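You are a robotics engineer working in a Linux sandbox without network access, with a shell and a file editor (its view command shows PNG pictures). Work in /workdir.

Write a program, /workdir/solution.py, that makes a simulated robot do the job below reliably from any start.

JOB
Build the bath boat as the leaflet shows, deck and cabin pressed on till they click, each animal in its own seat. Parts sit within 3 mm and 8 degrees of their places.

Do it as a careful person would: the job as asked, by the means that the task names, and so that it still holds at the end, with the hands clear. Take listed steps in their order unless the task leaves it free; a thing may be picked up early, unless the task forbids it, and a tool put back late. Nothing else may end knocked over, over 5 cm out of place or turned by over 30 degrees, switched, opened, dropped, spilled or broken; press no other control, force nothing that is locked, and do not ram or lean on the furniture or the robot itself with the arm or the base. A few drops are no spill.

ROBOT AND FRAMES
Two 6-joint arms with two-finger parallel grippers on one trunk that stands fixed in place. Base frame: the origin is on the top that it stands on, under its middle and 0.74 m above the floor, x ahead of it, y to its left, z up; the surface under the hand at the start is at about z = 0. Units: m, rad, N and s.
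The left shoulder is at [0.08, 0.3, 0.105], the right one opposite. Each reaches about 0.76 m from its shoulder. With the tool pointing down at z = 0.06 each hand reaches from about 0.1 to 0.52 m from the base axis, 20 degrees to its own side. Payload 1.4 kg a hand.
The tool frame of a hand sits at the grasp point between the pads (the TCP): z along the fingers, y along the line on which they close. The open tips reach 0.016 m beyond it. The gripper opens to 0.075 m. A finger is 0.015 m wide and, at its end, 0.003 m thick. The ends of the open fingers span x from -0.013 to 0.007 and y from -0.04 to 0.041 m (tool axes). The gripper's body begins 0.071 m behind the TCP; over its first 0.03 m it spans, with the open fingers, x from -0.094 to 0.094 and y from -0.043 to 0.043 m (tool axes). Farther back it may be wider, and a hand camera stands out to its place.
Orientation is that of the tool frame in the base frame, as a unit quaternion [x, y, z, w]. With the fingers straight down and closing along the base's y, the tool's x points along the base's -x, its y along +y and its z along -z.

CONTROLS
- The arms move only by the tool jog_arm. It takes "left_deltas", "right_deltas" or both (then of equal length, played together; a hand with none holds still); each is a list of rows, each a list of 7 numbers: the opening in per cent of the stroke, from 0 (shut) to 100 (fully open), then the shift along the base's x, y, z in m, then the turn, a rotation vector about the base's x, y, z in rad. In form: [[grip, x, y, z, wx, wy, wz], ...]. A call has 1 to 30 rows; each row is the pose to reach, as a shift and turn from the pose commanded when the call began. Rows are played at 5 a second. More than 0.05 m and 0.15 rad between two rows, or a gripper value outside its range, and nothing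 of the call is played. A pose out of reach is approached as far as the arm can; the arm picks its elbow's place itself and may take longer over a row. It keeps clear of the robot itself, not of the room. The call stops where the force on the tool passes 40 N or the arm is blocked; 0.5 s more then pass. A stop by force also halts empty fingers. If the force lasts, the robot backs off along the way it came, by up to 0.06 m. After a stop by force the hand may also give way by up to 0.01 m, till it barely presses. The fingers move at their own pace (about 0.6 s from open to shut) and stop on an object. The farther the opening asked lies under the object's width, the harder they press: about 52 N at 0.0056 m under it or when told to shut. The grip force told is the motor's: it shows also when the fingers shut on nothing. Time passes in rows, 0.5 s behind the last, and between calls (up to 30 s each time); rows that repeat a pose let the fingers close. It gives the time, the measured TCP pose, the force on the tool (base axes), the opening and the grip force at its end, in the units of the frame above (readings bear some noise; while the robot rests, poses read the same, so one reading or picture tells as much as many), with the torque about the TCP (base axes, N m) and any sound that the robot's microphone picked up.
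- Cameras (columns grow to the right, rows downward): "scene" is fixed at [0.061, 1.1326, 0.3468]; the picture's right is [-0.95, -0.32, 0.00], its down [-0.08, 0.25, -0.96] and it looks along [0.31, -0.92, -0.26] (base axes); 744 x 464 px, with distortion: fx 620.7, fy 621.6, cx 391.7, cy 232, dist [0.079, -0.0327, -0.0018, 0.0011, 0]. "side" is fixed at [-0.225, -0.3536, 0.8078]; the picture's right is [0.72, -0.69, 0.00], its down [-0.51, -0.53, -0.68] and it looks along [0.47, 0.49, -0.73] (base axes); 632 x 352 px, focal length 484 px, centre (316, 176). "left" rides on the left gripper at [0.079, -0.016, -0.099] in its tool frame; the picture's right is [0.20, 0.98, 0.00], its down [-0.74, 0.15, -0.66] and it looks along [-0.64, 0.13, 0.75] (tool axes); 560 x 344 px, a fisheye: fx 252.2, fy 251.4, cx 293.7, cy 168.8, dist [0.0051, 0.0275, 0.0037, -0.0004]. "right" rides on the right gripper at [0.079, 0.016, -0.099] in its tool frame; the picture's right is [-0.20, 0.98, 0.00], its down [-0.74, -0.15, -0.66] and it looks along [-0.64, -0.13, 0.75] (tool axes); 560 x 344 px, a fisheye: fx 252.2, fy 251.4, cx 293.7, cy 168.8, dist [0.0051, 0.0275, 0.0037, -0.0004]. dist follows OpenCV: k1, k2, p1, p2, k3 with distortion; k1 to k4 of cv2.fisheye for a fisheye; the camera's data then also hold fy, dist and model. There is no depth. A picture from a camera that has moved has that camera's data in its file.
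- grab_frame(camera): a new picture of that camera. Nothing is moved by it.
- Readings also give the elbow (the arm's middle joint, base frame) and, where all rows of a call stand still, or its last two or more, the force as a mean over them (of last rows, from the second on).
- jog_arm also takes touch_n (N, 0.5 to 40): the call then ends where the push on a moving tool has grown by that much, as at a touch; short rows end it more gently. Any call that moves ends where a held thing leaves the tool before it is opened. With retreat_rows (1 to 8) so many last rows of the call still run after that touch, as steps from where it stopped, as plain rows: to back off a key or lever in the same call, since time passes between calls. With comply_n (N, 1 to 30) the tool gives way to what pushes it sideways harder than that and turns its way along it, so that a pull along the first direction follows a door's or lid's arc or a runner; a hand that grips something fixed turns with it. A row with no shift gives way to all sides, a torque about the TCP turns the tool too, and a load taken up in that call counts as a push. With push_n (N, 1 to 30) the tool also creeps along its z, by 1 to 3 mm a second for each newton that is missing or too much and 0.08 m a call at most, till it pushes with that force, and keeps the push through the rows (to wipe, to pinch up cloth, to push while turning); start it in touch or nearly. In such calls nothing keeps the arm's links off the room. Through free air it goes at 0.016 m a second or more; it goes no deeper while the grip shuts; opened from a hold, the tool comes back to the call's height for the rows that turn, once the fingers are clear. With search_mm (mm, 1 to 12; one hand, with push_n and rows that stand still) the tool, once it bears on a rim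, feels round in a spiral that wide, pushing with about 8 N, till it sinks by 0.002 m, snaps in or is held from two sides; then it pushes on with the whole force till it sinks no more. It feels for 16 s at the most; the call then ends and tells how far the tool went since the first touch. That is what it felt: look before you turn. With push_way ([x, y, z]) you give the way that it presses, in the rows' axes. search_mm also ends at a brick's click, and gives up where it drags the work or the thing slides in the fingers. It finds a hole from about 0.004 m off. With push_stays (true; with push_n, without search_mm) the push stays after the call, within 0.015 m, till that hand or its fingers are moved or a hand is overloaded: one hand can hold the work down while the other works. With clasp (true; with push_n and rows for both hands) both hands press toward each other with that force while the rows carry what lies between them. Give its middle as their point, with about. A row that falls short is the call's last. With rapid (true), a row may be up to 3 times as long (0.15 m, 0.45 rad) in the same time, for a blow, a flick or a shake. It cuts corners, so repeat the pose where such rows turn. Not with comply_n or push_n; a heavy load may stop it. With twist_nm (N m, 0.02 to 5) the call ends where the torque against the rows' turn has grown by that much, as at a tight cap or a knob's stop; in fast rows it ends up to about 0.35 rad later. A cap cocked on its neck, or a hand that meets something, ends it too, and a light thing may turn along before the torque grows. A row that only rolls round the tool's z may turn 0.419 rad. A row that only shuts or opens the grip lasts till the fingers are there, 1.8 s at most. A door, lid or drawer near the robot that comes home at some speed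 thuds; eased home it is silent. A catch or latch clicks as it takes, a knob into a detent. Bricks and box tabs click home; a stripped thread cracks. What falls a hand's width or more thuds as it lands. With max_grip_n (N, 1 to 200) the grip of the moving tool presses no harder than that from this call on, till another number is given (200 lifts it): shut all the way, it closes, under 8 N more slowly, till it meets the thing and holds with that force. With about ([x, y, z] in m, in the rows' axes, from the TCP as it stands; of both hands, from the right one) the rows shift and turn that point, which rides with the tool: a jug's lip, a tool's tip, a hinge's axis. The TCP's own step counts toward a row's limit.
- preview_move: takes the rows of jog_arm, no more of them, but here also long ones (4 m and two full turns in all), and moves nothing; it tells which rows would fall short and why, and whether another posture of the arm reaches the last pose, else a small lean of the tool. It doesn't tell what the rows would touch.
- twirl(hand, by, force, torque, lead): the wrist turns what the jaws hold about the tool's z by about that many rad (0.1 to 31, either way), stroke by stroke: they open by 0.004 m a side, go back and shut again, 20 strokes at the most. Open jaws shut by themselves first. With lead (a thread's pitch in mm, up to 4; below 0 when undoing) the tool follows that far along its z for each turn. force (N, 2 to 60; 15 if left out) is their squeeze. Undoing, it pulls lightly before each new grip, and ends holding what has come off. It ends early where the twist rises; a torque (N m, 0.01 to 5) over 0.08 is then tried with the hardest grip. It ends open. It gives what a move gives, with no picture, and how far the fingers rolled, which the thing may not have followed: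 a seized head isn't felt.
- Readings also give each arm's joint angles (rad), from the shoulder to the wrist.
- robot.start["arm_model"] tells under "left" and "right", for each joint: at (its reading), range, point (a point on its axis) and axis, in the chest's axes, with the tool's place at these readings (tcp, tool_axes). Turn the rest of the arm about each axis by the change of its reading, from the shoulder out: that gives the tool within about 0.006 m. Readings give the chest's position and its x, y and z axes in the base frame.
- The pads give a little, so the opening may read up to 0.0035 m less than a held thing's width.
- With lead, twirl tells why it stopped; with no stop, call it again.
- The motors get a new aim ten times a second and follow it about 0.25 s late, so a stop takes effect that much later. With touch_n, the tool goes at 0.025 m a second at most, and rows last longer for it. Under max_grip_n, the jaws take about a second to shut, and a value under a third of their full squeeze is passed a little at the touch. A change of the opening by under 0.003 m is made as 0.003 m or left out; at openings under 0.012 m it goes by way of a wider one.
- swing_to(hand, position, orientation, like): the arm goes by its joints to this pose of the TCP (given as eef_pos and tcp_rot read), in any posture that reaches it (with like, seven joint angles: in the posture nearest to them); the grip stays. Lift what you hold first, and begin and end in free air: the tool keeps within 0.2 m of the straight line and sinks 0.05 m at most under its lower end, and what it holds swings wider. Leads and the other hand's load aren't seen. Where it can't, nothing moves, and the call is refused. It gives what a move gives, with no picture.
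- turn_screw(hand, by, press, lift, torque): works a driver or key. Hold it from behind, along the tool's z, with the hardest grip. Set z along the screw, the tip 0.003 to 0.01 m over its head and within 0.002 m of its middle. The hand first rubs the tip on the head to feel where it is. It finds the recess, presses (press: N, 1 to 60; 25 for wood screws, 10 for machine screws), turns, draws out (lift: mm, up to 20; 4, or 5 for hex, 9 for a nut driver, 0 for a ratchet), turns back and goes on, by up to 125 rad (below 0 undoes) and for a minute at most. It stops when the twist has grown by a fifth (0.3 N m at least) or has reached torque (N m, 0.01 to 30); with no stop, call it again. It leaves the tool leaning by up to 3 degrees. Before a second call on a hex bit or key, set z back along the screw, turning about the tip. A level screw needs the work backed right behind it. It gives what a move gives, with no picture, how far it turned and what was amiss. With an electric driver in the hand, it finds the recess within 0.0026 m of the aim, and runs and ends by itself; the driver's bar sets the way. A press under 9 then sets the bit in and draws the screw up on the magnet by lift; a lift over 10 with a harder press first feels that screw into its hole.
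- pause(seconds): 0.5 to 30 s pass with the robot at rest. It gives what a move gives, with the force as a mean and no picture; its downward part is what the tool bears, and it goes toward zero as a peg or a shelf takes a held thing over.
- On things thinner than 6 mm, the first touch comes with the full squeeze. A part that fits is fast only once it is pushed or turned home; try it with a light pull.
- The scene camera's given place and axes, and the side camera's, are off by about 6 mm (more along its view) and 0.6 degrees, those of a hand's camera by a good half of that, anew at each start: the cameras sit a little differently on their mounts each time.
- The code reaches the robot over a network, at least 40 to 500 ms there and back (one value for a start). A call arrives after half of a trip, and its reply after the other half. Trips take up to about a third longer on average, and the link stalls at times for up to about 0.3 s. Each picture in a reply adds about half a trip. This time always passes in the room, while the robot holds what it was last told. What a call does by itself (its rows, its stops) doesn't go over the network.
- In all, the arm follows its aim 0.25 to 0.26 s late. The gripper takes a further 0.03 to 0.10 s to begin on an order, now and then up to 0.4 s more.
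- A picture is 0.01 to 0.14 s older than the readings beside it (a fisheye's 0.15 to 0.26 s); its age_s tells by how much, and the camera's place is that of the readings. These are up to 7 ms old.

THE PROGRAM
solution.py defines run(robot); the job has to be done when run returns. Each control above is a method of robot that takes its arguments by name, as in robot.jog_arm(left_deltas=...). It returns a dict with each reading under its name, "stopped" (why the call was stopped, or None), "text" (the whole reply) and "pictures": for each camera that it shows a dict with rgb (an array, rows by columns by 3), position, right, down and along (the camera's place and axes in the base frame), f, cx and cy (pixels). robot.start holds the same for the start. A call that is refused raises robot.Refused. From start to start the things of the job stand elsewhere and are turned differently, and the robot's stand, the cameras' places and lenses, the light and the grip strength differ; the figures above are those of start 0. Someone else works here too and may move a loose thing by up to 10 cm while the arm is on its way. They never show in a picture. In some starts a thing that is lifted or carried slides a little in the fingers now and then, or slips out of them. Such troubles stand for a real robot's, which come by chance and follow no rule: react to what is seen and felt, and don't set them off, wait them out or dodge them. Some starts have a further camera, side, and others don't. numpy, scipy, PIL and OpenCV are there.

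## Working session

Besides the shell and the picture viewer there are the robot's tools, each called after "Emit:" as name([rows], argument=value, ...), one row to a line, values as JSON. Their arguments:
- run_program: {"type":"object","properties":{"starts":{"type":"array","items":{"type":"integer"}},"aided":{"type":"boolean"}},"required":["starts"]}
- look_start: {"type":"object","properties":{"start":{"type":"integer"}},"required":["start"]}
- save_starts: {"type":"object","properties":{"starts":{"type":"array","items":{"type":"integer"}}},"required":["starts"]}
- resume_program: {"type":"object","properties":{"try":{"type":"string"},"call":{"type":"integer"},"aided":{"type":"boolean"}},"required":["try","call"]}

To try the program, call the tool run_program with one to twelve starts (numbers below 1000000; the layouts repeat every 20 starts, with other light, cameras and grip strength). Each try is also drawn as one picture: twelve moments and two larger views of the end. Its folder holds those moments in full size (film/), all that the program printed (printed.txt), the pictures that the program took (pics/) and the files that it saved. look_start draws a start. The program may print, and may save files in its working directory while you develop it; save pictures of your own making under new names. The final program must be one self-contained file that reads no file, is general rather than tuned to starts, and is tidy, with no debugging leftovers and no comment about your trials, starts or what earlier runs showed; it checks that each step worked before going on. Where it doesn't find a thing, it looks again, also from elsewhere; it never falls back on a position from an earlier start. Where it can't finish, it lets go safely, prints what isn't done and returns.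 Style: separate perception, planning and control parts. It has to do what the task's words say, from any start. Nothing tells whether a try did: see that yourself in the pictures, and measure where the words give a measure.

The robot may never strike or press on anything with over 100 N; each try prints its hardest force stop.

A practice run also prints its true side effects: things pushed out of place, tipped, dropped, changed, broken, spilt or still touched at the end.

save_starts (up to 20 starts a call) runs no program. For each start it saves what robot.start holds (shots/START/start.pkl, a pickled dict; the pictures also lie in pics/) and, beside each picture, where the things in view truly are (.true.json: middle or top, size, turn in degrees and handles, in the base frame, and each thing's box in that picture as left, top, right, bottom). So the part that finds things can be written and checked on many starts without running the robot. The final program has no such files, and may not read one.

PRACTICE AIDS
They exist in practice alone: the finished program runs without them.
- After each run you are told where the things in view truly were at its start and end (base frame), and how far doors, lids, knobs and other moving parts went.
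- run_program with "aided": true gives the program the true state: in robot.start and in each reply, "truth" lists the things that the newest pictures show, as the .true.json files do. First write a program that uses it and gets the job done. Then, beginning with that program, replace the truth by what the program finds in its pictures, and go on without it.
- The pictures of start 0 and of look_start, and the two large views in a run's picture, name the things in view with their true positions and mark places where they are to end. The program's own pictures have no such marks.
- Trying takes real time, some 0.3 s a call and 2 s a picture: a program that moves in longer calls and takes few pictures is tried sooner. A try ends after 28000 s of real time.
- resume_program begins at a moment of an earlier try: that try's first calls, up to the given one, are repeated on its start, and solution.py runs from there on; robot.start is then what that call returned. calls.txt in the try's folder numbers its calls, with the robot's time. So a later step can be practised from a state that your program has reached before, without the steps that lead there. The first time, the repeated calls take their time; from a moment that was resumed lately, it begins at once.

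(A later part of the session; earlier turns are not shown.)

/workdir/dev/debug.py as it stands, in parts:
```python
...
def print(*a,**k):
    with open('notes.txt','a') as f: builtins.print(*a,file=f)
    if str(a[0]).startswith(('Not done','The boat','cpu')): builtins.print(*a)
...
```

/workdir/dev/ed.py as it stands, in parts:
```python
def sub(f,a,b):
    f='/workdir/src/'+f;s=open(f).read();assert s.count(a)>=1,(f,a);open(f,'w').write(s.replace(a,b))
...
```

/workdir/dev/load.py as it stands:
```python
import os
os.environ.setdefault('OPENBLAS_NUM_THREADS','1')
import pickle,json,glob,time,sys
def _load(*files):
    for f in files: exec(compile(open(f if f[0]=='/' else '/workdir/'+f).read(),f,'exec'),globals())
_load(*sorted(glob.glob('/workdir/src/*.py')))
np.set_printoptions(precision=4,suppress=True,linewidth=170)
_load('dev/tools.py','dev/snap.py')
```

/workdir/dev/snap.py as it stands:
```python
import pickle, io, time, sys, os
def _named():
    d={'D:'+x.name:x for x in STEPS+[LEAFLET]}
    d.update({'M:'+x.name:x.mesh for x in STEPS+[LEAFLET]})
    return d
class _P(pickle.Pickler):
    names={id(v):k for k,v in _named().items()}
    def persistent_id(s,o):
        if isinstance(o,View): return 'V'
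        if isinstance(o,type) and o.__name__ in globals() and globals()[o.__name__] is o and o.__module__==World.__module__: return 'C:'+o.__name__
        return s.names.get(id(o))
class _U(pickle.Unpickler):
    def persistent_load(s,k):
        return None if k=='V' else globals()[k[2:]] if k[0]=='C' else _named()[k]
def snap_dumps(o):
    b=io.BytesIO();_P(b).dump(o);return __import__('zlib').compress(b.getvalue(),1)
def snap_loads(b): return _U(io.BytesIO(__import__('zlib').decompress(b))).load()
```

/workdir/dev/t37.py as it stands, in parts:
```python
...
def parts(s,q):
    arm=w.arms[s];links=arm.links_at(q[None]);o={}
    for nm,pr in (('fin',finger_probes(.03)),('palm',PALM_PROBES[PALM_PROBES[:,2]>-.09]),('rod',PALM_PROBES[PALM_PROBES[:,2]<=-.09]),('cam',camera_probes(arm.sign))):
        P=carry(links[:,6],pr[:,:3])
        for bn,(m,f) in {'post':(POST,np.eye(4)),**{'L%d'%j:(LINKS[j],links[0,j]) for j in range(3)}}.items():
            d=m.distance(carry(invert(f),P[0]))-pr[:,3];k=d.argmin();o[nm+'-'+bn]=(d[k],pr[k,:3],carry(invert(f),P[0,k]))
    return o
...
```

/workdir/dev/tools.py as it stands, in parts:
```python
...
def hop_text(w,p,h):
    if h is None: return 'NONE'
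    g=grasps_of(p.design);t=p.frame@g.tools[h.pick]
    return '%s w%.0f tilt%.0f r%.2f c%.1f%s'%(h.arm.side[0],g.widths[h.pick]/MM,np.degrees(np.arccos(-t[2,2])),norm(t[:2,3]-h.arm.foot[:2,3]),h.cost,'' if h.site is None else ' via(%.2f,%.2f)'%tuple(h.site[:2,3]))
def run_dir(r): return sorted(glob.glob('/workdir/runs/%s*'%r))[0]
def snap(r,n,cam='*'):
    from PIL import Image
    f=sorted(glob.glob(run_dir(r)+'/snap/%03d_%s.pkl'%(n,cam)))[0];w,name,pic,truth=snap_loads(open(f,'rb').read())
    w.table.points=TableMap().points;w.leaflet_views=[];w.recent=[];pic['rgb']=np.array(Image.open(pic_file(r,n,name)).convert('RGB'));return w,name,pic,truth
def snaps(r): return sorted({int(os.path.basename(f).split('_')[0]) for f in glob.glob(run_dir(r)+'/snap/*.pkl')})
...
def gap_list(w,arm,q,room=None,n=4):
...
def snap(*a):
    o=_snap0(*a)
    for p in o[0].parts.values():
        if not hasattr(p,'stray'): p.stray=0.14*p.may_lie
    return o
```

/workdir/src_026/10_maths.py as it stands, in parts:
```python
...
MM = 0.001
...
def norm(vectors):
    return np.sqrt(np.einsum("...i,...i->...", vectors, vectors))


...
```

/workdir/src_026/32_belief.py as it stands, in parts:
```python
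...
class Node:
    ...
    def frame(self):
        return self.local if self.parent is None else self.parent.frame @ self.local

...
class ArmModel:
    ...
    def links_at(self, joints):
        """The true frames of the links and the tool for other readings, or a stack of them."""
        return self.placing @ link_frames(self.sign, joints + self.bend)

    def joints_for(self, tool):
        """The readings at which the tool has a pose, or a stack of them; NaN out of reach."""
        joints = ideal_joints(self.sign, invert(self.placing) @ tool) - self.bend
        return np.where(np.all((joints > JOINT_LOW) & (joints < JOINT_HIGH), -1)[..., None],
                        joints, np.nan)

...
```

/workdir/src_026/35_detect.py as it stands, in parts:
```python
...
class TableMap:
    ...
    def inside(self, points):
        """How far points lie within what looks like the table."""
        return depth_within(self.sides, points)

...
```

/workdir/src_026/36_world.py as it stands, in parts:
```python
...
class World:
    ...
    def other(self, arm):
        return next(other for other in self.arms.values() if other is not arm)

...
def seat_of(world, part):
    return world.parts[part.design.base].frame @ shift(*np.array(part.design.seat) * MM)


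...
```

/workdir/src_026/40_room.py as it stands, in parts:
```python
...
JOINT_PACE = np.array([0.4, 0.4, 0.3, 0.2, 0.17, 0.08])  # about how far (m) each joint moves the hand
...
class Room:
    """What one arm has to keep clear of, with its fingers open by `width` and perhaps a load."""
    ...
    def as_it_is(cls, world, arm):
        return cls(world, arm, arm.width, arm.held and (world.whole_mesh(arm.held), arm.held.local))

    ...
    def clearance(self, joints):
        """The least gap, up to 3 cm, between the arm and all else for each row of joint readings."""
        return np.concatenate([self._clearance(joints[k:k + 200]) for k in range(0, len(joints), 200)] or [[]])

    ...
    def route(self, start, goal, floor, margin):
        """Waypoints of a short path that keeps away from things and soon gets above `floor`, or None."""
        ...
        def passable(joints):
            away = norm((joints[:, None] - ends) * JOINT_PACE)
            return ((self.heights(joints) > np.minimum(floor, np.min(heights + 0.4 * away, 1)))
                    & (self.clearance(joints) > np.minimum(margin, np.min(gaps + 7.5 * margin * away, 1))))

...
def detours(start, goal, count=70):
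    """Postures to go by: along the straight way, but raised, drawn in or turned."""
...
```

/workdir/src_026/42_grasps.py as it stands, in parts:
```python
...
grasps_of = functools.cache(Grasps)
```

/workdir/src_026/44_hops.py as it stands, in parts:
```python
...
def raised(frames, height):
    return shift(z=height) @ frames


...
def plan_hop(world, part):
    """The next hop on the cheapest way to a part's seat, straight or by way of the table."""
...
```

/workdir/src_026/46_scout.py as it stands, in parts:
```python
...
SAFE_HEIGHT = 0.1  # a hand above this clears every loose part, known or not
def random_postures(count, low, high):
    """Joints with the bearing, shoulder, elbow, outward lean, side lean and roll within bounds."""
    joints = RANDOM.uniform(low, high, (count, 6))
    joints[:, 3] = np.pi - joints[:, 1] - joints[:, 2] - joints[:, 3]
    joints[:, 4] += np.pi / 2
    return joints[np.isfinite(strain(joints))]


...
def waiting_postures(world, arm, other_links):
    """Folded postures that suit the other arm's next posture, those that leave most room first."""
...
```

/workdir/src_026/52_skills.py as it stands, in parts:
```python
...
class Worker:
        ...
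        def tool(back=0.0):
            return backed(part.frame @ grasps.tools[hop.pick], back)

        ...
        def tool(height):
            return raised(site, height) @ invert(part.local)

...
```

```bash
cd /workdir/src; cat 32_belief.py 40_room.py; awk 'length>120{print FILENAME":"FNR": "length}' *.py | tr '\n' ' '
```

```text
# ======================================================================================
# Perception: what is believed about the robot and the things
# ======================================================================================


class Belief:
    """One Gaussian over the errors of all its members: an error-state Kalman filter."""

    def __init__(self):
        self.cov = np.zeros((0, 0))
        self.members = []

    def enrol(self, member, cov):
        start = len(self.cov)
        self.cov = block_diag(self.cov, cov)
        self.members.append(member)
        return slice(start, len(self.cov))

    def restate(self, span, jacobian, noise):
        """Make one member's error a function of all errors, plus fresh noise."""
        change = np.eye(len(self.cov))
        change[span] = jacobian
        self.cov = change @ self.cov @ change.T
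        self.cov[span, span] += noise

    def doubt(self, jacobian):
        return jacobian @ self.cov @ jacobian.T

    def update(self, jacobian, information, pull):
        """Take in a measurement, given by its information and its weighted residual."""
        link = self.cov @ jacobian.T
        gain = link @ np.linalg.inv(np.eye(len(pull)) + information @ jacobian @ link)
        step = gain @ pull
        self.cov = self.cov - gain @ information @ link.T
        self.cov = (self.cov + self.cov.T) / 2
        for member in self.members:
            member.correct(step[member.span])


class Node:
    """An uncertain frame, fixed in the room or riding on a parent."""

    def __init__(self, belief, parent, local, cov):
        self.belief, self.parent, self.local = belief, parent, local
        self.span = belief.enrol(self, cov)

    @property
    def frame(self):
        return self.local if self.parent is None else self.parent.frame @ self.local

    def correct(self, step):
        self.local = nudge(self.local, step)

    def jacobian(self):
        """How the frame moves in the room with each error of the belief."""
        result, axes = np.zeros((6, len(self.belief.cov))), np.eye(3)
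        if self.parent is not None:
            axes = self.parent.frame[:3, :3]
            result = lever(np.eye(3), axes @ self.local[:3, 3]) @ self.parent.jacobian()
        result[:, self.span] += lever(axes, np.zeros(3))
        return result

    def jacobian_against(self, other):
        """How the frame seems to move, in the room's axes, while another is taken as fixed."""
        if other is None:
            return self.jacobian()
        arm = self.frame[:3, 3] - other.frame[:3, 3]
        return self.jacobian() - lever(np.eye(3), arm) @ other.jacobian()

    def put(self, parent, local, cov):
        """Start afresh at a new place."""
        self.parent, self.local = parent, local
        self.belief.restate(self.span, 0, cov)

    def hand_to(self, parent, noise):
        """Ride on another parent from now on, without moving."""
        above = np.eye(4) if parent is None else parent.frame
        jacobian = lever(above[:3, :3].T, np.zeros(3)) @ self.jacobian_against(parent)
        self.belief.restate(self.span, jacobian, noise)
        self.parent, self.local = parent, invert(above) @ self.frame

    def loosen(self, noise):
        """Allow for a movement whose covariance is given in the room's axes."""
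        axes = np.eye(3) if self.parent is None else self.parent.frame[:3, :3]
        back = lever(axes.T, np.zeros(3))
        self.belief.cov[self.span, self.span] += back @ noise @ back.T

    def constrain(self, other, rows, values, errors):
        """Take in that, as seen from another frame, this one is off by a step with rows @ step = values."""
        information = np.diag(np.asarray(errors) ** -2.0)
        self.belief.update(rows @ self.jacobian_against(other), information, information @ values)


class ArmModel:
    """Where an arm truly is for given motor readings; its frame is that of the tool.

    Its errors are the foot's pose, each joint's zero, each joint's yield under the arm's weight,
    and a slop of the tool that changes with the posture.
    """

    FOOT, ZERO, YIELD, SLOP = (slice(6 * k, 6 * k + 6) for k in range(4))
    USUAL = np.r_[10, 0, -3, 0, -15, 0, 0, 7, 0, 45, 0, 0, 0, 0.8, 0, 10, 14, 0, np.zeros(6)] / 1000
    DOUBT = np.r_[10, 6, 5, 10, 15, 10, 10, 12, 12, 40, 35, 50, 0, 1, 1, 5, 6, 0,
                  0.5, 0.5, 0.5, 2.5, 2.5, 2.5] / 1000
    BACKLASH = np.array([-3.2, -1.2, -0.2, -0.6, -0.9, -0.9]) / 1000

    def __init__(self, belief, side, joints, width):
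        self.belief, self.side, self.sign = belief, side, SIDES[side]
        self.errors = self.USUAL.copy()
        self.span = belief.enrol(self, np.diag(self.DOUBT ** 2))
        self.joints, self.drive, self.width = joints, np.zeros(6), width
        self.held, self.grip = None, 0.0  # the part between the fingers, and their opening on it
        self.balks = []  # postures beyond which it would not go
        self.correct(0)

    def correct(self, step):
        self.errors = self.errors + step
        self.foot = nudge(shift(*foot_of(self.sign)[:2, 3]), self.errors[self.FOOT])
        self.placing = self.foot @ shift(*-foot_of(self.sign)[:2, 3])
        self.torques = gravity_torques(self.sign, self.joints)
        self.bend = self.bend_at(self.torques, self.drive)
        self.links = self.placing @ link_frames(self.sign, self.joints + self.bend)
        self.frame = nudge(self.links[6], self.errors[self.SLOP])

    def bend_at(self, torques, drive):
        return self.errors[self.ZERO] + self.errors[self.YIELD] * torques + self.BACKLASH * drive

    def jacobian(self):
        twists = joint_twists(self.sign, self.links)
        result = np.zeros((6, len(self.belief.cov)))
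        result[:, self.span] = np.c_[lever(np.eye(3), self.frame[:3, 3] - self.foot[:3, 3]),
                                     twists, twists * self.torques, np.eye(6)]
        return result

    def read(self, joints, drive):
        """Take new readings, with the way in which each motor is being driven (-1 to 1)."""
        kept = math.exp(-norm(joints - self.joints) / 0.5 - norm(drive - self.drive) / 25)
        slop = slice(self.span.stop - 6, self.span.stop)
        self.belief.restate(slop, kept * np.eye(len(self.belief.cov))[slop],
                            (1 - kept ** 2) * np.diag(self.DOUBT[self.SLOP] ** 2))
        self.errors[self.SLOP] *= kept
        self.joints, self.drive = joints, drive
        self.correct(0)

    def links_at(self, joints):
        """The true frames of the links and the tool for other readings, or a stack of them."""
        return self.placing @ link_frames(self.sign, joints + self.bend)

    def joints_for(self, tool):
        """The readings at which the tool has a pose, or a stack of them; NaN out of reach."""
        joints = ideal_joints(self.sign, invert(self.placing) @ tool) - self.bend
        return np.where(np.all((joints > JOINT_LOW) & (joints < JOINT_HIGH), -1)[..., None],
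                        joints, np.nan)

    def fine_joints_for(self, tool, drive):
        """The same for one pose, with the yield and the backlash that the arm will have there."""
        bare = nudge(tool, -self.errors[self.SLOP])
        true = ideal_joints(self.sign, invert(self.placing) @ bare)
        return true - self.bend_at(gravity_torques(self.sign, true - self.bend), drive)

# ======================================================================================
# Planning: clearance and paths
# ======================================================================================


def probes_on(mesh, spacing, margin, chosen=lambda points: slice(None)):
    """Small balls (x, y, z, radius) that cover a mesh. Spacing and margin are in mm."""
    points = mesh.skin(spacing * MM / 2)
    points = thinned(points[chosen(points)], spacing * MM)
    return np.c_[points, np.full(len(points), margin * MM)]


def beads(start, end, radius):
    count = int(norm(np.subtract(end, start)) / radius) + 2
    return np.c_[np.linspace(start, end, count), np.full(count, radius)] * MM


LINK_PROBES = {2: beads((0, 0, 60), (0, 0, 264), 58),
               3: np.r_[beads((0, 0, 10), (20, 0, 50), 62), beads((70, 0, 60), (245, 0, 60), 52)],
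               4: np.r_[beads((0, 0, 0), (0, 0, -70), 54), beads((40, 0, -74), (85, 0, -74), 50)]}
FINGER_PROBES = [np.r_[probes_on(mesh, 3, 0, lambda points: points[:, 2] > 0),
                       probes_on(mesh, 6, 1, lambda points: np.abs(points[:, 2] + 0.013) < 0.013),
                       probes_on(mesh, 11, 3, lambda points: points[:, 2] < -0.026)] for mesh in FINGERS]
PALM_PROBES = probes_on(PALM, 22, 7)
TALLEST_PART = 0.075
TIGHT, AMPLE = 1 * MM, 4 * MM  # the least gap that a hand may leave, and one that is enough
JOINT_PACE = np.array([0.4, 0.4, 0.3, 0.2, 0.17, 0.08])  # about how far (m) each joint moves the hand


def finger_probes(width):
    return np.concatenate([probes + [0, sign * width / 2, 0, 0] for probes, sign in zip(FINGER_PROBES, BOTH)])


def camera_probes(sign):
    return beads((-10, -16 * sign, -112), (87, -16 * sign, -108), 19)


@functools.lru_cache(32)
def load_probes(mesh):
    return probes_on(mesh, 3 + mesh.radius / MM / 15, 1)


def gaps_to(mesh, frame, points, radii, within=0.03):
    """For each set of balls, the least gap to a body, which may have a frame for each set."""
    centre = carry(frame, mesh.middle[None])
    near = norm(points - centre) < mesh.radius + radii + within
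    gaps = np.full(near.shape, within)
    if near.any():
        back = invert(frame)
        local = carry(back, points[near]) if frame.ndim == 2 else carry(back, points)[near]
        gaps[near] = mesh.distance(local) - np.broadcast_to(radii, near.shape)[near]
    return np.minimum(gaps.min(-1), within)


def guarded(gaps, margin, least=None):
    """Gaps less a margin, into which they may reach down to `least`: within it they count for little."""
    least = margin / 5 if least is None else least
    return np.maximum(gaps - margin, np.minimum((gaps - least) / ((margin - least) / AMPLE + 1), AMPLE))


class Room:
    """What one arm has to keep clear of, with its fingers open by `width` and perhaps a load."""

    def __init__(self, world, arm, width, load=None, without=()):
        self.arm, self.world = arm, world
        self.hand = np.r_[finger_probes(width), PALM_PROBES, camera_probes(arm.sign)]
        if load is not None:
            mesh, in_tool = load
            self.hand = np.r_[self.hand, np.c_[carry(in_tool, load_probes(mesh)[:, :3]), load_probes(mesh)[:, 3]]]
        self.bodies = [(thing.mesh, thing.frame, 0.025 * (thing is world.leaflet))
                       for thing in world.things if thing not in without and thing.root.parent is not arm]
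        self.bodies += [(guess.mesh, guess.frame, 0.005) for guess in world.guesses if guess.evidence > 0.8
                        and all(norm(guess.frame[:2, 3] - thing.frame[:2, 3]) > 0.03 for thing in world.things)]
        self.bodies += [(POST, np.eye(4), 0.02)]
        for other in world.arms.values():
            if other in without:
                self.bodies += [(SHOULDER_SPACE, other.links[0], 0.015)] * (other is not arm)
            elif other is not arm:
                self.avoid(other.links)

    @classmethod
    def as_it_is(cls, world, arm):
        return cls(world, arm, arm.width, arm.held and (world.whole_mesh(arm.held), arm.held.local))

    def avoid(self, links):
        """Keep clear of the other arm with its links at these frames."""
        self.bodies += [(mesh, frame, 0.025) for mesh, frame in zip(LINKS, links)] + [(HAND_SPACE, links[6], 0.015)]

    def clearance(self, joints):
        """The least gap, up to 3 cm, between the arm and all else for each row of joint readings."""
        return np.concatenate([self._clearance(joints[k:k + 200]) for k in range(0, len(joints), 200)] or [[]])

    def _clearance(self, joints):
        links = self.arm.links_at(joints)
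        hand = carry(links[:, 6], self.hand[:, :3])
        points = np.concatenate([hand] + [carry(links[:, k], probes[:, :3])
                                          for k, probes in LINK_PROBES.items()], 1)
        radii = np.concatenate([self.hand, *LINK_PROBES.values()])[:, 3]
        gaps = [np.min(points[..., 2] - radii, 1), guarded(np.min(self.world.before_wall(points) - radii, 1), 0.02)]
        low, high = points.min((0, 1)) - 0.12, points.max((0, 1)) + 0.12
        for mesh, frame, margin in self.bodies:
            middle = carry(frame, mesh.middle)
            if norm(middle - np.clip(middle, low, high)) < mesh.radius:
                gaps.append(guarded(gaps_to(mesh, frame, points, radii, 0.03 + margin), margin))
        return np.min(gaps + self._own_gaps(joints), 0)

    def _own_gaps(self, joints):
        """The gaps that the robot itself insists on. It goes by its readings."""
        links, probes = link_frames(self.arm.sign, joints), self.hand[self.hand[:, 2] > -0.13]
        hand = carry(links[:, 6], probes[:, :3])

        def gaps(mesh, frame):
            return gaps_to(mesh, frame, hand, probes[:, 3], 0.05)

        return [*(guarded(gaps(FOOT_SPACE, foot_of(sign)), 0.022, -0.006) for sign in BOTH),
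                *(guarded(gaps(LINKS[k], links[:, k]), 0.015, -0.008) for k in (1, 2)),
                gaps(LINKS[3], links[:, 3])]

    def heights(self, joints):
        tools = self.arm.links_at(joints)[:, 6]
        return np.min(tools[:, 2, :3] @ self.hand[:, :3].T, 1) + tools[:, 2, 3]

    def way_out(self, tool, way, gap):
        """How far the tool has to go one way from a pose to have that much room, or the most."""
        distances = np.arange(0, 0.09, 0.003)
        joints = self.arm.joints_for(pose(tool[:3, :3], tool[:3, 3] + np.outer(distances, way)))
        gaps = self.clearance(joints[np.logical_and.accumulate(np.isfinite(joints[:, 0]))])
        return distances[np.argmax(np.minimum(gaps, gap))] if len(gaps) else 0.0

    def route(self, start, goal, floor, margin):
        """Waypoints of a short path that keeps away from things and soon gets above `floor`, or None."""
        ends = np.array([start, goal])
        gaps, heights = np.minimum(self.clearance(ends), margin), self.heights(ends) - 0.01
        if gaps[1] < -1 * MM:
            return None
        gaps -= np.clip(0.4 * np.abs(gaps), 0.6 * MM, 3 * MM)

        def passable(joints):
            away = norm((joints[:, None] - ends) * JOINT_PACE)
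            return ((self.heights(joints) > np.minimum(floor, np.min(heights + 0.4 * away, 1)))
                    & (self.clearance(joints) > np.minimum(margin, np.min(gaps + 7.5 * margin * away, 1))))

        nodes = np.r_[ends, detours(start, goal)]
        nodes = nodes[passable(nodes)]
        lengths = norm((nodes[:, None] - nodes) * JOINT_PACE) + 0.01
        checked = np.zeros(lengths.shape, bool)
        for _ in range(400):
            before = dijkstra(lengths, indices=1, return_predecessors=True)[1]
            if before[0] < 0:
                return None
            path = [0]
            while path[-1] != 1:
                path.append(before[path[-1]])
            leg = next((leg for leg in zip(path, path[1:]) if not checked[leg]), None)
            if leg is None:
                return nodes[path]
            checked[leg] = checked[leg[::-1]] = True
            if not passable(np.linspace(*nodes[list(leg)], int(lengths[leg] / 0.01) + 2)).all():
                lengths[leg] = lengths[leg[::-1]] = 0
        return None


def detours(start, goal, count=70):
    """Postures to go by: along the straight way, but raised, drawn in or turned."""
    share = np.clip(RANDOM.uniform(-0.5, 1.5, (count, 1)), 0, 1)
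    size = np.linspace(0.1, 1, count)[:, None]
    raised = RANDOM.random((count, 1)) * [0, -0.5, -0.5, 0.7, 0, 0]
    drawn_in = RANDOM.random((count, 1)) ** 2 * [0, -1, 1, 0, 0, 0]
    turned = RANDOM.standard_normal((count, 6)) * [0.15, 0, 0, 0.25, 0.2, 0.5] * size
    return np.clip(start + share * (goal - start) + size * (raised + drawn_in + turned), SAFE_LOW, SAFE_HIGH)
35_detect.py:172: 132 35_detect.py:178: 121 35_detect.py:183: 134 35_detect.py:193: 122 36_world.py:362: 127 36_world.py:431: 124 44_hops.py:115: 122 44_hops.py:306: 128 46_scout.py:31: 132 52_skills.py:243: 164 52_skills.py:265: 175 
```

```bash
cd /workdir/runs; for r in 027_start147 027_start149; do echo == $r; grep -v overrun $r/notes.txt | sed 's/fits:.*\(DENIED.*\|NEW.*\|LOST.*\)/\1/; s/fits:.*//' | grep -B7 -A5 "finds no way" | cut -c1-130 | head -40; done; sed -n 140,233p ../src/35_detect.py
```

```text
== 027_start147
    #144 r t317 0.4s 
    pick error [0.4 0.0 30.5 | 0.2 0.2 0.1]
    #146 r t321 0.6s 
    pick error [0.3 0.1 0.2 | 0.1 0.1 0.3]
    width 0.047 0.047799999999999995
    #149 r t325 0.1s 
    in hand [-0.1 0.1 -0.0 | -0.2 0.6 -0.2]
At the cabin: the right arm finds no way.
    mishap 
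    == cabin cabin r w48 tilt1 r0.24 c2.1 via(0.20,0.05)
At the cabin: the right arm finds no way.
    mishap 
    == cabin cabin r w48 tilt1 r0.24 c2.1 via(0.20,0.05)
    shift cabin 178.3 0.19 0.54 [0.0 -1.1 -4.1 | 0.2 -0.2 -0.1]
    #156 r t412 0.3s 
    put [0.7 0.1 -0.5 | 0.1 -0.2 -0.2] 4.3
== 027_start149
    #68 l t201 0.3s 
    pick error [1.8 0.7 17.5 | 0.4 0.5 0.6]
    #70 l t204 0.2s 
    pick error [0.4 1.5 1.1 | 0.4 0.3 0.0]
    width 0.0173 0.017
    #73 l t207 0.2s 
    in hand [0.6 -0.1 -1.2 | 0.3 -0.2 0.1]
At the ballast: the left arm finds no way.
    mishap 
    == ballast ballast l w17 tilt1 r0.41 c1.4
At the ballast: the left arm finds no way.
    mishap 
    == ballast ballast l w17 tilt1 r0.41 c1.9
    #81 l t238 0.5s 
    #83 l t241 0.2s 
    #85 l t245 0.5s 

    def __init__(self, bodies):
        self.heights = np.zeros(self.SHAPE, np.float32)
        for mesh, frame in bodies:
            points = carry(frame, mesh.dots(0.8 * self.CELL))
            np.maximum.at(self.heights, self._cells(points), points[:, 2])

    def _cells(self, points):
        cells = np.clip((points[..., :2] - self.CORNER) / self.CELL, 0, np.subtract(self.SHAPE, 1)).astype(np.intp)
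        return cells[..., 0], cells[..., 1]

    def settle(self, mesh, frames):
        """The poses raised or lowered until the mesh lies on what is under it."""
        points = carry(frames, mesh.dots(2 * MM + mesh.radius / 15))
        return pose(None, np.outer(np.max(self.heights[self._cells(points)] - points[..., 2], 1), UP)) @ frames


class FallenSearch(Search):
    """Finds a thing that may lie anyhow, also on other things, with the help of the views before."""

    PATCHES = 5

    def __init__(self, backdrops, relief, seats, allowed, camera_doubt):
        super().__init__(backdrops[-1], allowed, camera_doubt)
        self.backdrops, self.relief, self.seats = backdrops, relief, seats

    def _explain(self, patch, rivals):
        mesh, = rivals
        proposals = self._propose(mesh, patch)
        best = max(score for _, score in proposals)
        refined = [self._refine(mesh, frame) for frame, score in proposals if score > max(0.5 * best, 12)]
        fit, merit = max(refined, key=lambda pair: pair[1], default=(None, 0))
        note("      rivals", [(round(m), round(f.frame[2, 2], 2)) for f, m in refined], [round(max(s, -999)) for _, s in proposals])
        return fit if merit > 0 and self._is_new(fit) else None

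    def _propose(self, mesh, patch, count=900):
        """Poses that account for a patch, with their scores: upright, at rest, tilted or in the seat."""
        def score(frames):
            total = sum(backdrop.scores(mesh, frames, -0.2 * (backdrop is self.backdrop)) for backdrop in self.backdrops)
            return np.where(mesh.mirrors & (frames[:, 2, 2] < 0.7), -np.inf, total)

        settle, proposals = functools.partial(self.relief.settle, mesh), []
        for rests, tilt in [(mesh.rests[:1], 0), (mesh.rests[:1], 8)] + [(mesh.rests, tilt) for tilt in (0, 0, 12, 50)]:
            frames = pose(rot_exp(RANDOM.normal(0, tilt * DEG, (count, 3))), np.outer(RANDOM.uniform(-0.05, 0.09, count).clip(0), UP))
            frames = lined_up(self.backdrop, patch, mesh, frames @ any_headings(count) @ RANDOM.choice(rests, count))
            proposals.append(anneal(score, settle(frames), steps_for(mesh, tilt / 2.5), 8, 120, settle))
        return proposals + [anneal(score, seat @ pose(rot_z(np.arange(24) * 15 * DEG)), root(spread(1, 4)), 4)
                            for seat in self.seats]

    def _refine(self, mesh, frame):
        """Fit a mesh to each view in turn, twice over. Returns the last fit and the merit of all."""
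        doubt, fits = spread(2, 8), []
        for backdrop in self.backdrops * 2:
            fits.append(fit := Fit(backdrop.view, backdrop.bodies, mesh, frame, doubt + spread(0.7, 1), frame, (5, 3, 2)))
            if fit.support > 0.2:
                frame, doubt = fit.frame, np.linalg.inv(np.linalg.inv(fit.prior) + fit.information)
        fits = fits[len(self.backdrops):]
        merit = sum(fit.outline * (fit.support - 0.15 + 0.2 * fit.fill) for fit in fits)
        denied = np.mean([fit.support < 0.22 for fit in fits if fit.plain] or [0]) > 0.4
        lift = abs(frame[2, 3] - self.relief.settle(mesh, frame[None])[0, 2, 3])
        return fits[-1], 0 if denied else merit * (1 + 0.05 * standing(frame)) / (1 + lift / 0.1)


def depth_within(sides, points):
    """How far points lie within a convex outline, seen from above."""
    return functools.reduce(np.minimum, (-(points[..., :2] @ side[:2]) - side[2] for side in sides))


class TableMap:
    """Where the table has been seen."""

    CELL = 0.01

    def __init__(self):
        x, y = np.meshgrid(np.arange(-0.5, 1.1, self.CELL), np.arange(-1.2, 1.2, self.CELL), indexing="ij")
        self.points = np.stack([x, y, np.zeros_like(x)], -1)
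        self.votes = np.zeros(x.shape)
        self.known = np.array([(x, 0.33 * sign) for x in (0.03, 0.1) for sign in BOTH] + [(0, 0)])  # what it bears
        self.sides = ConvexHull(self.known).equations

    def take_in(self, backdrop):
        gap = self.points - backdrop.view.pose[:3, 3]
        self.votes += backdrop.table_votes(self.points) * np.minimum(-gap[..., 2] / norm(gap) ** 3, 5)
        top = largest_patch(ndimage.binary_opening(self.votes > 0.1, np.ones((3, 3))))
        self.sides = ConvexHull(np.r_[self.points[top][:, :2], self.known]).equations

    def inside(self, points):
        """How far points lie within what looks like the table."""
        return depth_within(self.sides, points)

    def surely_inside(self, points, things):
        """How far points lie within the ground between all that stands or stood on the table."""
        ground = np.concatenate([self.known] + [thing.footprint for thing in things if thing.loose])
        return depth_within(ConvexHull(ground).equations, points)
```

```bash
cd /workdir/dev; cat > t82.py <<'EOF'
from load import *
for r,n,name in (('027_start147',149,'cabin'),('027_start149',73,'ballast')):
    w,cam,pic,truth=snap(r,n);p=w.parts[name];arm=p.parent;o=w.other(arm)
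    hop=plan_hop(w,p);print(hop_text(w,p,hop),'q',arm.joints,'other',o.joints)
    g=grasps_of(p.design)
    if hop.site is None: tool=raised(seat_of(w,p),p.design.entry*MM+18*MM)@g.tools[hop.place]
    else: tool=raised(hop.site@g.tools[hop.place],24*MM)
    goal=arm.joints_for(tool);print('goal',goal,tool[:3,3],'from',arm.frame[:3,3])
    log=pickle.load(open(run_dir(r)+'/log.pkl','rb'))
    for k,nm,kw,rep in log[n-1:n+8]: print(k,nm,list(kw),rep.get('time_s'),rep.get('left_joint angles'),rep.get('right_joint angles'))
    room=Room.as_it_is(w,arm);print(gap_list(w,arm,arm.joints),'|',gap_list(w,arm,goal))
    for m in (0.02,0.012,0.006,0.003):
        t=time.time();print(m,[None if (x:=room.route(arm.joints,goal,0,m)) is None else len(x) for _ in range(5)],'%.1fs'%((time.time()-t)/5))
EOF
python3 t82.py
```

```text
r w48 tilt1 r0.24 c2.1 via(0.20,0.05) q [ 2.3787 -0.0191  2.1297  0.9708  1.5742 -0.9699] other [-0.753   0.3398  1.3683  1.0235  1.5076  0.0401]
goal [ 1.2582  0.5706  1.3459  1.194   1.5599 -0.3463] [0.2    0.05   0.0557] from [-0.072  -0.1118  0.0452]
149 grab_frame ['camera'] None None None
150 jog_arm ['left_deltas'] 356.3 [-0.752, 0.342, 0.0, 1.367, 1.023, 1.508, 0.04] [2.379, -0.023, 0.0, 2.122, 0.972, 1.576, -0.97]
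151 jog_arm ['right_deltas'] 357.4 [-0.752, 0.342, 0.0, 1.367, 1.023, 1.508, 0.04] [2.381, -0.023, 0.0, 2.122, 0.97, 1.576, -0.97]
152 jog_arm ['left_deltas'] 388.4 [-0.752, 0.342, 0.0, 1.365, 1.023, 1.51, 0.04] [2.381, -0.024, 0.0, 2.122, 0.969, 1.576, -0.97]
153 jog_arm ['right_deltas'] 389.6 [-0.752, 0.342, 0.0, 1.365, 1.023, 1.51, 0.04] [2.382, -0.023, 0.0, 2.122, 0.969, 1.576, -0.969]
154 jog_arm ['right_deltas'] 409.4 [-0.752, 0.34, 0.0, 1.363, 1.023, 1.51, 0.04] [1.499, -0.054, 0.0, 1.518, 1.419, 1.532, -0.469]
155 jog_arm ['right_deltas'] 411.8 [-0.752, 0.34, 0.0, 1.363, 1.023, 1.51, 0.04] [1.26, 0.578, 0.0, 1.346, 1.197, 1.564, -0.347]
156 grab_frame ['camera'] None None None
157 jog_arm ['right_deltas'] 415.1 [-0.752, 0.34, 0.0, 1.363, 1.023, 1.51, 0.04] [1.265, 0.59, 0.0, 1.342, 1.185, 1.566, -0.346]
39 L4-robot, 41 L3-robot, 44 hand-robot, 80 hand-leaflet | 80 hand-leaflet, 80 hand-robot, 80 hand-robot, 80 hand-robot
0.02 [None, None, 7, 5, None] 5.3s
0.012 [None, None, None, None, None] 8.5s
0.006 [None, None, None, None, None] 8.9s
0.003 [None, 4, 4, None, None] 8.8s
l w17 tilt0 r0.41 c0.9 q [1.3318 0.7003 1.2373 1.1431 1.5741 0.567 ] other [ 0.4053  0.0503  1.2175  1.4289  1.5249 -0.243 ]
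goal [ 0.6095  0.0714  2.0494  0.9762  1.5666 -0.9245] [0.3045 0.1843 0.0518] from [ 0.1511 -0.0997  0.0318]
73 grab_frame ['camera'] None None None
74 jog_arm ['left_deltas'] 218.9 [1.333, 0.7, 0.0, 1.234, 1.14, 1.576, 0.569] [0.405, 0.051, 0.0, 1.216, 1.429, 1.525, -0.243]
75 jog_arm ['right_deltas'] 219.9 [1.333, 0.7, 0.0, 1.234, 1.14, 1.576, 0.569] [0.405, 0.051, 0.0, 1.216, 1.429, 1.525, -0.243]
76 jog_arm ['left_deltas'] 225.5 [1.332, 0.7, 0.0, 1.236, 1.138, 1.574, 0.567] [0.405, 0.051, 0.0, 1.216, 1.429, 1.525, -0.243]
77 jog_arm ['right_deltas'] 226.5 [1.332, 0.7, 0.0, 1.236, 1.138, 1.574, 0.567] [0.405, 0.051, 0.0, 1.216, 1.429, 1.525, -0.243]
78 jog_arm ['right_deltas'] 229.8 [1.332, 0.7, 0.0, 1.236, 1.138, 1.574, 0.567] [-0.028, -0.012, 0.0, 1.363, 1.395, 1.508, 0.113]
79 jog_arm ['left_deltas'] 236.6 [0.792, 0.089, 0.0, 1.862, 1.1, 1.588, -0.529] [-0.03, -0.012, 0.0, 1.365, 1.395, 1.506, 0.115]
80 jog_arm ['left_deltas'] 238.0 [0.607, 0.065, 0.0, 2.04, 0.988, 1.576, -0.913] [-0.03, -0.012, 0.0, 1.365, 1.395, 1.506, 0.115]
81 grab_frame ['camera'] None None None
21 L4-robot, 28 L3-robot, 54 L4-robot, 55 hand-robot | 16 hand-hull, 45 hand-fox, 47 hand-lion, 80 hand-leaflet
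0.02 [None, None, None, None, None] 0.7s
0.012 [None, None, None, None, None] 1.0s
0.006 [None, None, None, None, None] 1.1s
0.003 [None, None, None, None, None] 1.2s
```

```bash
cd /workdir/dev; cat > t83.py <<'EOF'
from load import *
def route2(self, start, goal, floor, margin, tries=150, wide=1.0):
    ends = np.array([start, goal])
    gaps, heights = np.minimum(self.clearance(ends), margin), self.heights(ends) - 0.01
    if gaps[1] < -1 * MM:
        return None
    gaps -= np.clip(0.4 * np.abs(gaps), 0.6 * MM, 3 * MM)
    def free_part(a, b):
        joints = np.linspace(a, b, int(norm((b - a) * JOINT_PACE) / 0.01) + 2)
        away = norm((joints[:, None] - ends) * JOINT_PACE)
        ok = ((self.heights(joints) > np.minimum(floor, np.min(heights + 0.4 * away, 1)))
                & (self.clearance(joints) > np.minimum(margin, np.min(gaps + 7.5 * margin * away, 1))))
        return joints[np.logical_and.accumulate(ok)], ok.all()
    trees=[[[start]],[[goal]]]
    for k,aim in enumerate(np.r_[[goal],detours(start, goal, tries)]):
        grown=[]
        for tree in trees[::1 if k%2==0 else -1]:
            branch=min(tree,key=lambda b:norm((b[-1]-aim)*JOINT_PACE))
            way,whole=free_part(branch[-1],aim)
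            if len(way)<2: whole=False;break
            aim=way[-1] if whole else way[len(way)*3//4]
            tree.append(branch+[aim])
        if whole: return trees[0][-1]+trees[1][-1][-2::-1],k
for r,n,name in (('027_start147',149,'cabin'),('027_start149',73,'ballast')):
    w,cam,pic,truth=snap(r,n);p=w.parts[name];arm=p.parent;o=w.other(arm)
    hop=plan_hop(w,p)
    g=grasps_of(p.design)
    if hop.site is None: tool=raised(seat_of(w,p),p.design.entry*MM+18*MM)@g.tools[hop.place]
    else: tool=raised(hop.site@g.tools[hop.place],24*MM)
    goal=arm.joints_for(tool)
    room=Room.as_it_is(w,arm)
    for m in (0.02,0.012,0.006,0.003):
        t=time.time();print(m,[None if (x:=route2(room,arm.joints,goal,0,m)) is None else (len(x[0]),x[1]) for _ in range(5)],'%.1fs'%((time.time()-t)/5))
    for s in np.linspace(0,1,8): print('  ',gap_list(w,arm,arm.joints+s*(goal-arm.joints),n=2))
EOF
python3 t83.py
```

```text
0.02 [(20, 126), (20, 132), (25, 150), (15, 118), (20, 137)] 2.6s
0.012 [(15, 146), (24, 124), (22, 113), (17, 146), (18, 111)] 2.4s
0.006 [(15, 105), (17, 126), (14, 99), (20, 140), (17, 115)] 2.2s
0.003 [(19, 99), (18, 128), (16, 100), (18, 128), (16, 103)] 2.1s
   39 L4-robot, 41 L3-robot
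   -2 hand-robot, 3 L4-robot
   -46 L4-robot, -44 L3-robot
   -54 L4-robot, -30 L3-robot
   -7 hand-robot, 4 L4-robot
   8 hand-robot, 10 hand-fore funnel
   16 hand-fore funnel, 53 hand-robot
   80 hand-leaflet, 80 hand-robot
0.02 [None, None, None, None, None] 2.8s
0.012 [None, None, None, None, None] 2.9s
0.006 [None, None, None, None, None] 2.9s
0.003 [None, None, None, None, None] 2.7s
   21 L4-robot, 28 L3-robot
   11 L4-robot, 29 L3-robot
   -3 L4-robot, 0 hand-cabin
   -10 L4-robot, -1 hand-cabin
   -1 hand-hull, 13 L4-robot
   -1 hand-hull, 43 L4-robot
   20 hand-hull, 46 hand-lion
   16 hand-hull, 45 hand-fox
```

```bash
cd /workdir/dev; cat > e1.py <<'EOF'
from ed import *
sub('40_room.py','''            if not passable(np.linspace(*nodes[list(leg)], int(lengths[leg] / 0.01) + 2)).all():
                lengths[leg] = lengths[leg[::-1]] = 0
        return None
''','''            way = np.linspace(*nodes[list(leg)], int(norm((nodes[leg[0]] - nodes[leg[1]]) * JOINT_PACE) / 0.01) + 2)
            blocked = way[~passable(way)]
            if len(blocked):
                lengths += 0.05 * ~checked * (lengths > 0) * (legs_miss(nodes, blocked[len(blocked) // 2]) < 0.05)
                lengths[leg] = lengths[leg[::-1]] = 0
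        return None


def legs_miss(nodes, posture):
    """By how much the straight way between each two nodes misses a posture."""
    starts, ways = (nodes - posture) * JOINT_PACE, (nodes[:, None] - nodes) * JOINT_PACE
    shares = np.clip(-np.sum(starts * ways, -1) / (norm(ways) ** 2 + 1e-12), 0, 1)
    return norm(starts + shares[..., None] * ways)
''')
EOF
cat ed.py; PYTHONPATH=. python3 e1.py; python3 t82.py | grep -E "^0\.0"
```

```text
def sub(f,a,b):
    f='/workdir/src/'+f;s=open(f).read();assert s.count(a)>=1,(f,a);open(f,'w').write(s.replace(a,b))
def between(f,a,b,new):
    f='/workdir/src/'+f;s=open(f).read();i=s.index(a);j=s.index(b,i) if b else len(s);open(f,'w').write(s[:i]+new+s[j:])
0.02 [None, None, 7, 5, None] 3.2s
0.012 [None, 4, 5, 6, 5] 2.6s
0.006 [5, 5, 5, 5, 5] 1.2s
0.003 [5, 4, 4, None, 4] 2.6s
0.02 [None, None, None, None, None] 0.7s
0.012 [None, None, None, None, None] 1.0s
0.006 [None, None, None, None, None] 1.1s
0.003 [None, None, None, None, None] 1.2s
```

```bash
cd /workdir/dev; cat > t84.py <<'EOF'
from load import *
r='027_start149'
log=pickle.load(open(run_dir(r)+'/log.pkl','rb'))
for k,nm,kw,rep in log[40:70]:
    if nm!='grab_frame': print(k,list(kw)[0][0],rep.get('time_s'),np.delete(rep.get('left_joint angles'),2).round(2),np.delete(rep.get('right_joint angles'),2).round(2))
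print([n for n in snaps(r) if 40<n<75])
w,cam,pic,truth=snap(r,73);arm=w.arms['right'];o=w.arms['left']
L=o.links_at(np.array([ 0.6095,0.0714,2.0494,0.9762,1.5666,-0.9245]))
P=waiting_postures(w,arm,L);print(len(P));room=Room.as_it_is(w,arm);print(gap_list(w,arm,arm.joints))
for q in P[:40:5]: print(q.round(2),gap_list(w,arm,q,n=1),[room.route(arm.joints,q,SAFE_HEIGHT*m/.02,m) is not None for m in (0.02,0.012,0.006,0.003)])
EOF
python3 t84.py; grep -n "==" ../runs/027_start149/notes.txt | head -8
```

```text
41 r 124.5 [-0.9   0.4   1.3   1.36  1.67  0.1 ] [ 0.72  0.19  2.13  1.38  1.65 -0.07]
43 r 128.7 [-0.9   0.4   1.29  1.36  1.67  0.1 ] [ 0.7   0.19  2.16  1.35  1.66 -0.08]
45 r 132.8 [-0.9   0.4   1.29  1.36  1.67  0.1 ] [ 0.7   0.21  2.26  1.25  1.66 -0.09]
47 r 134.6 [-0.9   0.4   1.29  1.36  1.67  0.1 ] [ 0.7   0.21  2.26  1.24  1.66 -0.09]
48 r 137.6 [-0.9   0.4   1.29  1.36  1.67  0.1 ] [ 0.7   0.08  2.11  1.5   1.66 -0.09]
50 r 144.1 [-0.9   0.4   1.29  1.36  1.67  0.1 ] [ 0.55 -0.06  2.39  0.99  1.13  1.32]
51 r 144.9 [-0.9   0.4   1.29  1.36  1.67  0.1 ] [ 0.55 -0.06  2.39  0.99  1.13  1.34]
53 r 148.6 [-0.9   0.4   1.29  1.36  1.67  0.1 ] [ 0.55 -0.03  2.43  0.92  1.11  1.34]
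54 r 151.4 [-0.9   0.4   1.29  1.36  1.67  0.1 ] [ 0.55 -0.    2.45  0.87  1.08  1.34]
55 r 152.8 [-0.9   0.4   1.29  1.36  1.67  0.1 ] [0.55 0.   2.45 0.86 1.06 1.34]
56 r 153.8 [-0.9   0.4   1.29  1.36  1.67  0.1 ] [0.55 0.   2.45 0.87 1.06 1.34]
57 r 154.8 [-0.9   0.4   1.29  1.36  1.67  0.1 ] [0.55 0.   2.45 0.87 1.06 1.34]
58 r 156.7 [-0.9   0.4   1.29  1.36  1.67  0.1 ] [ 0.51 -0.03  2.4   0.96  1.06  1.29]
60 l 161.1 [-0.91  0.41  1.29  1.37  1.67  0.1 ] [ 0.51 -0.03  2.4   0.97  1.06  1.29]
61 r 166.0 [-0.91  0.41  1.29  1.37  1.67  0.1 ] [ 0.41  0.05  1.23  1.42  1.52 -0.23]
62 r 166.8 [-0.91  0.41  1.28  1.37  1.67  0.1 ] [ 0.41  0.05  1.23  1.43  1.52 -0.24]
63 l 191.4 [0.91 0.18 1.29 1.44 1.67 0.08] [ 0.41  0.05  1.22  1.43  1.52 -0.24]
64 l 196.1 [1.35 0.69 1.13 1.32 1.53 0.65] [ 0.4   0.05  1.22  1.43  1.52 -0.24]
65 l 197.1 [1.34 0.69 1.13 1.26 1.56 0.56] [ 0.4   0.05  1.22  1.43  1.52 -0.24]
67 l 200.8 [1.34 0.69 1.21 1.18 1.58 0.56] [ 0.4   0.05  1.22  1.43  1.52 -0.24]
69 l 204.2 [1.33 0.7  1.27 1.12 1.57 0.57] [ 0.4   0.05  1.22  1.43  1.52 -0.24]
[42, 44, 46, 49, 52, 59, 66, 68, 70, 73]
1
45 L2-robot, 55 hand-robot, 68 hand-robot, 64 L2-robot
[ 0.06 -0.07  1.32  1.4   1.49 -0.1 ] 57 L2-robot [True, True, True, True]
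11:    == hull hull l w24 tilt30 r0.55 c1.0 via(0.30,0.18)
19:    == hull hull l w24 tilt30 r0.55 c1.5 via(0.30,0.18)
34:    == ballast ballast r w17 tilt30 r0.11 c4.3 via(0.15,-0.10)
49:    == ballast ballast l w17 tilt0 r0.41 c0.3
62:    == ballast ballast l w17 tilt1 r0.41 c1.4
65:    == ballast ballast l w17 tilt1 r0.41 c1.9
77:    == wheel wheel r w12 tilt50 r0.66 c5.8 via(0.45,-0.10)
96:    == wheel wheel r w42 tilt10 r0.44 c0.2
```

```bash
cd /workdir/dev; cat > t85.py <<'EOF'
from load import *
import collections
for r in sorted(os.path.basename(d) for d in glob.glob('/workdir/runs/02[67]_start*')):
    ns=snaps(r);w,cam,pic,truth=snap(r,ns[len(ns)//6]);out=[]
    for arm in w.arms.values():
        room=Room(w,arm,arm.width,None,[w.other(arm)])
        for cnt,lo,hi in ((400, (-2.0, -0.6, 1.7, 0, -0.1, -0.3), (2.0, -0.2, 2.3, 0.5, 0.1, 0.3)),(200, (-2.3, -0.2, 1.0, 0, -0.1, -0.3), (0.5, 0.5, 2.0, 0.5, 0.1, 0.3))):
            J=random_postures(cnt,lo,hi);a=room.heights(J)>SAFE_HEIGHT;b=w.table.inside(arm.links_at(J)[:,6,:3,3])>0;c=room.clearance(J)>0.02
            out.append('%3d h%3d t%3d c%3d all%3d'%(len(J),a.sum(),b.sum(),c.sum(),(a&b&c).sum()))
    print(r,' | '.join(out))
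EOF
python3 t85.py
```

```text
026_start130 297 h221 t250 c172 all120 | 151 h 91 t 66 c134 all 38 | 295 h198 t295 c178 all138 | 138 h 78 t138 c109 all 78
026_start131 292 h195 t292 c169 all136 | 143 h 82 t143 c121 all 82 | 294 h203 t247 c125 all 81 | 143 h 85 t 91 c 27 all  7
026_start137 308 h209 t308 c194 all153 | 144 h 86 t141 c120 all 86 | 313 h228 t313 c181 all148 | 144 h 78 t141 c 53 all 38
026_start140 307 h217 t307 c185 all158 | 148 h 83 t146 c128 all 82 | 302 h212 t241 c185 all112 | 138 h 75 t 51 c118 all 26
026_start141 294 h206 t294 c155 all133 | 140 h 63 t140 c 31 all 23 | 312 h221 t312 c185 all161 | 140 h 77 t140 c110 all 77
026_start142 305 h233 t264 c188 all134 | 145 h 73 t 91 c117 all 46 | 297 h212 t272 c169 all126 | 153 h 76 t105 c 60 all 24
026_start143 290 h200 t290 c177 all144 | 133 h 64 t107 c111 all 57 | 286 h213 t259 c142 all107 | 143 h 80 t 91 c 36 all  7
026_start145 312 h222 t262 c195 all131 | 141 h 70 t 90 c115 all 51 | 302 h213 t272 c143 all104 | 135 h 71 t 87 c 30 all  6
027_start146 302 h223 t302 c174 all143 | 138 h 84 t113 c119 all 72 | 296 h213 t288 c163 all126 | 136 h 64 t 89 c 37 all  5
027_start147 298 h217 t257 c173 all110 | 137 h 87 t 82 c116 all 53 | 303 h204 t281 c170 all130 | 146 h 79 t 96 c 44 all 14
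027_start149 314 h220 t245 c194 all121 | 138 h 80 t 75 c118 all 46 | 290 h197 t290 c 59 all 46 | 136 h 79 t120 c 16 all  8
027_start152 280 h182 t244 c167 all111 | 132 h 70 t 80 c107 all 39 | 301 h196 t280 c154 all113 | 138 h 74 t104 c 25 all  5
027_start153 307 h209 t307 c193 all158 | 151 h 75 t148 c127 all 74 | 293 h203 t183 c186 all 86 | 133 h 65 t 36 c107 all 23
027_start154 299 h205 t299 c194 all157 | 130 h 69 t118 c107 all 64 | 293 h196 t169 c175 all 65 | 145 h 65 t 35 c114 all 17
027_start155 297 h209 t297 c162 all132 | 143 h 66 t134 c111 all 62 | 291 h197 t283 c177 all136 | 145 h 70 t 74 c116 all 40
027_start156 291 h201 t286 c179 all148 | 139 h 74 t 97 c118 all 52 | 309 h204 t247 c161 all 95 | 131 h 64 t 76 c 33 all  5
```

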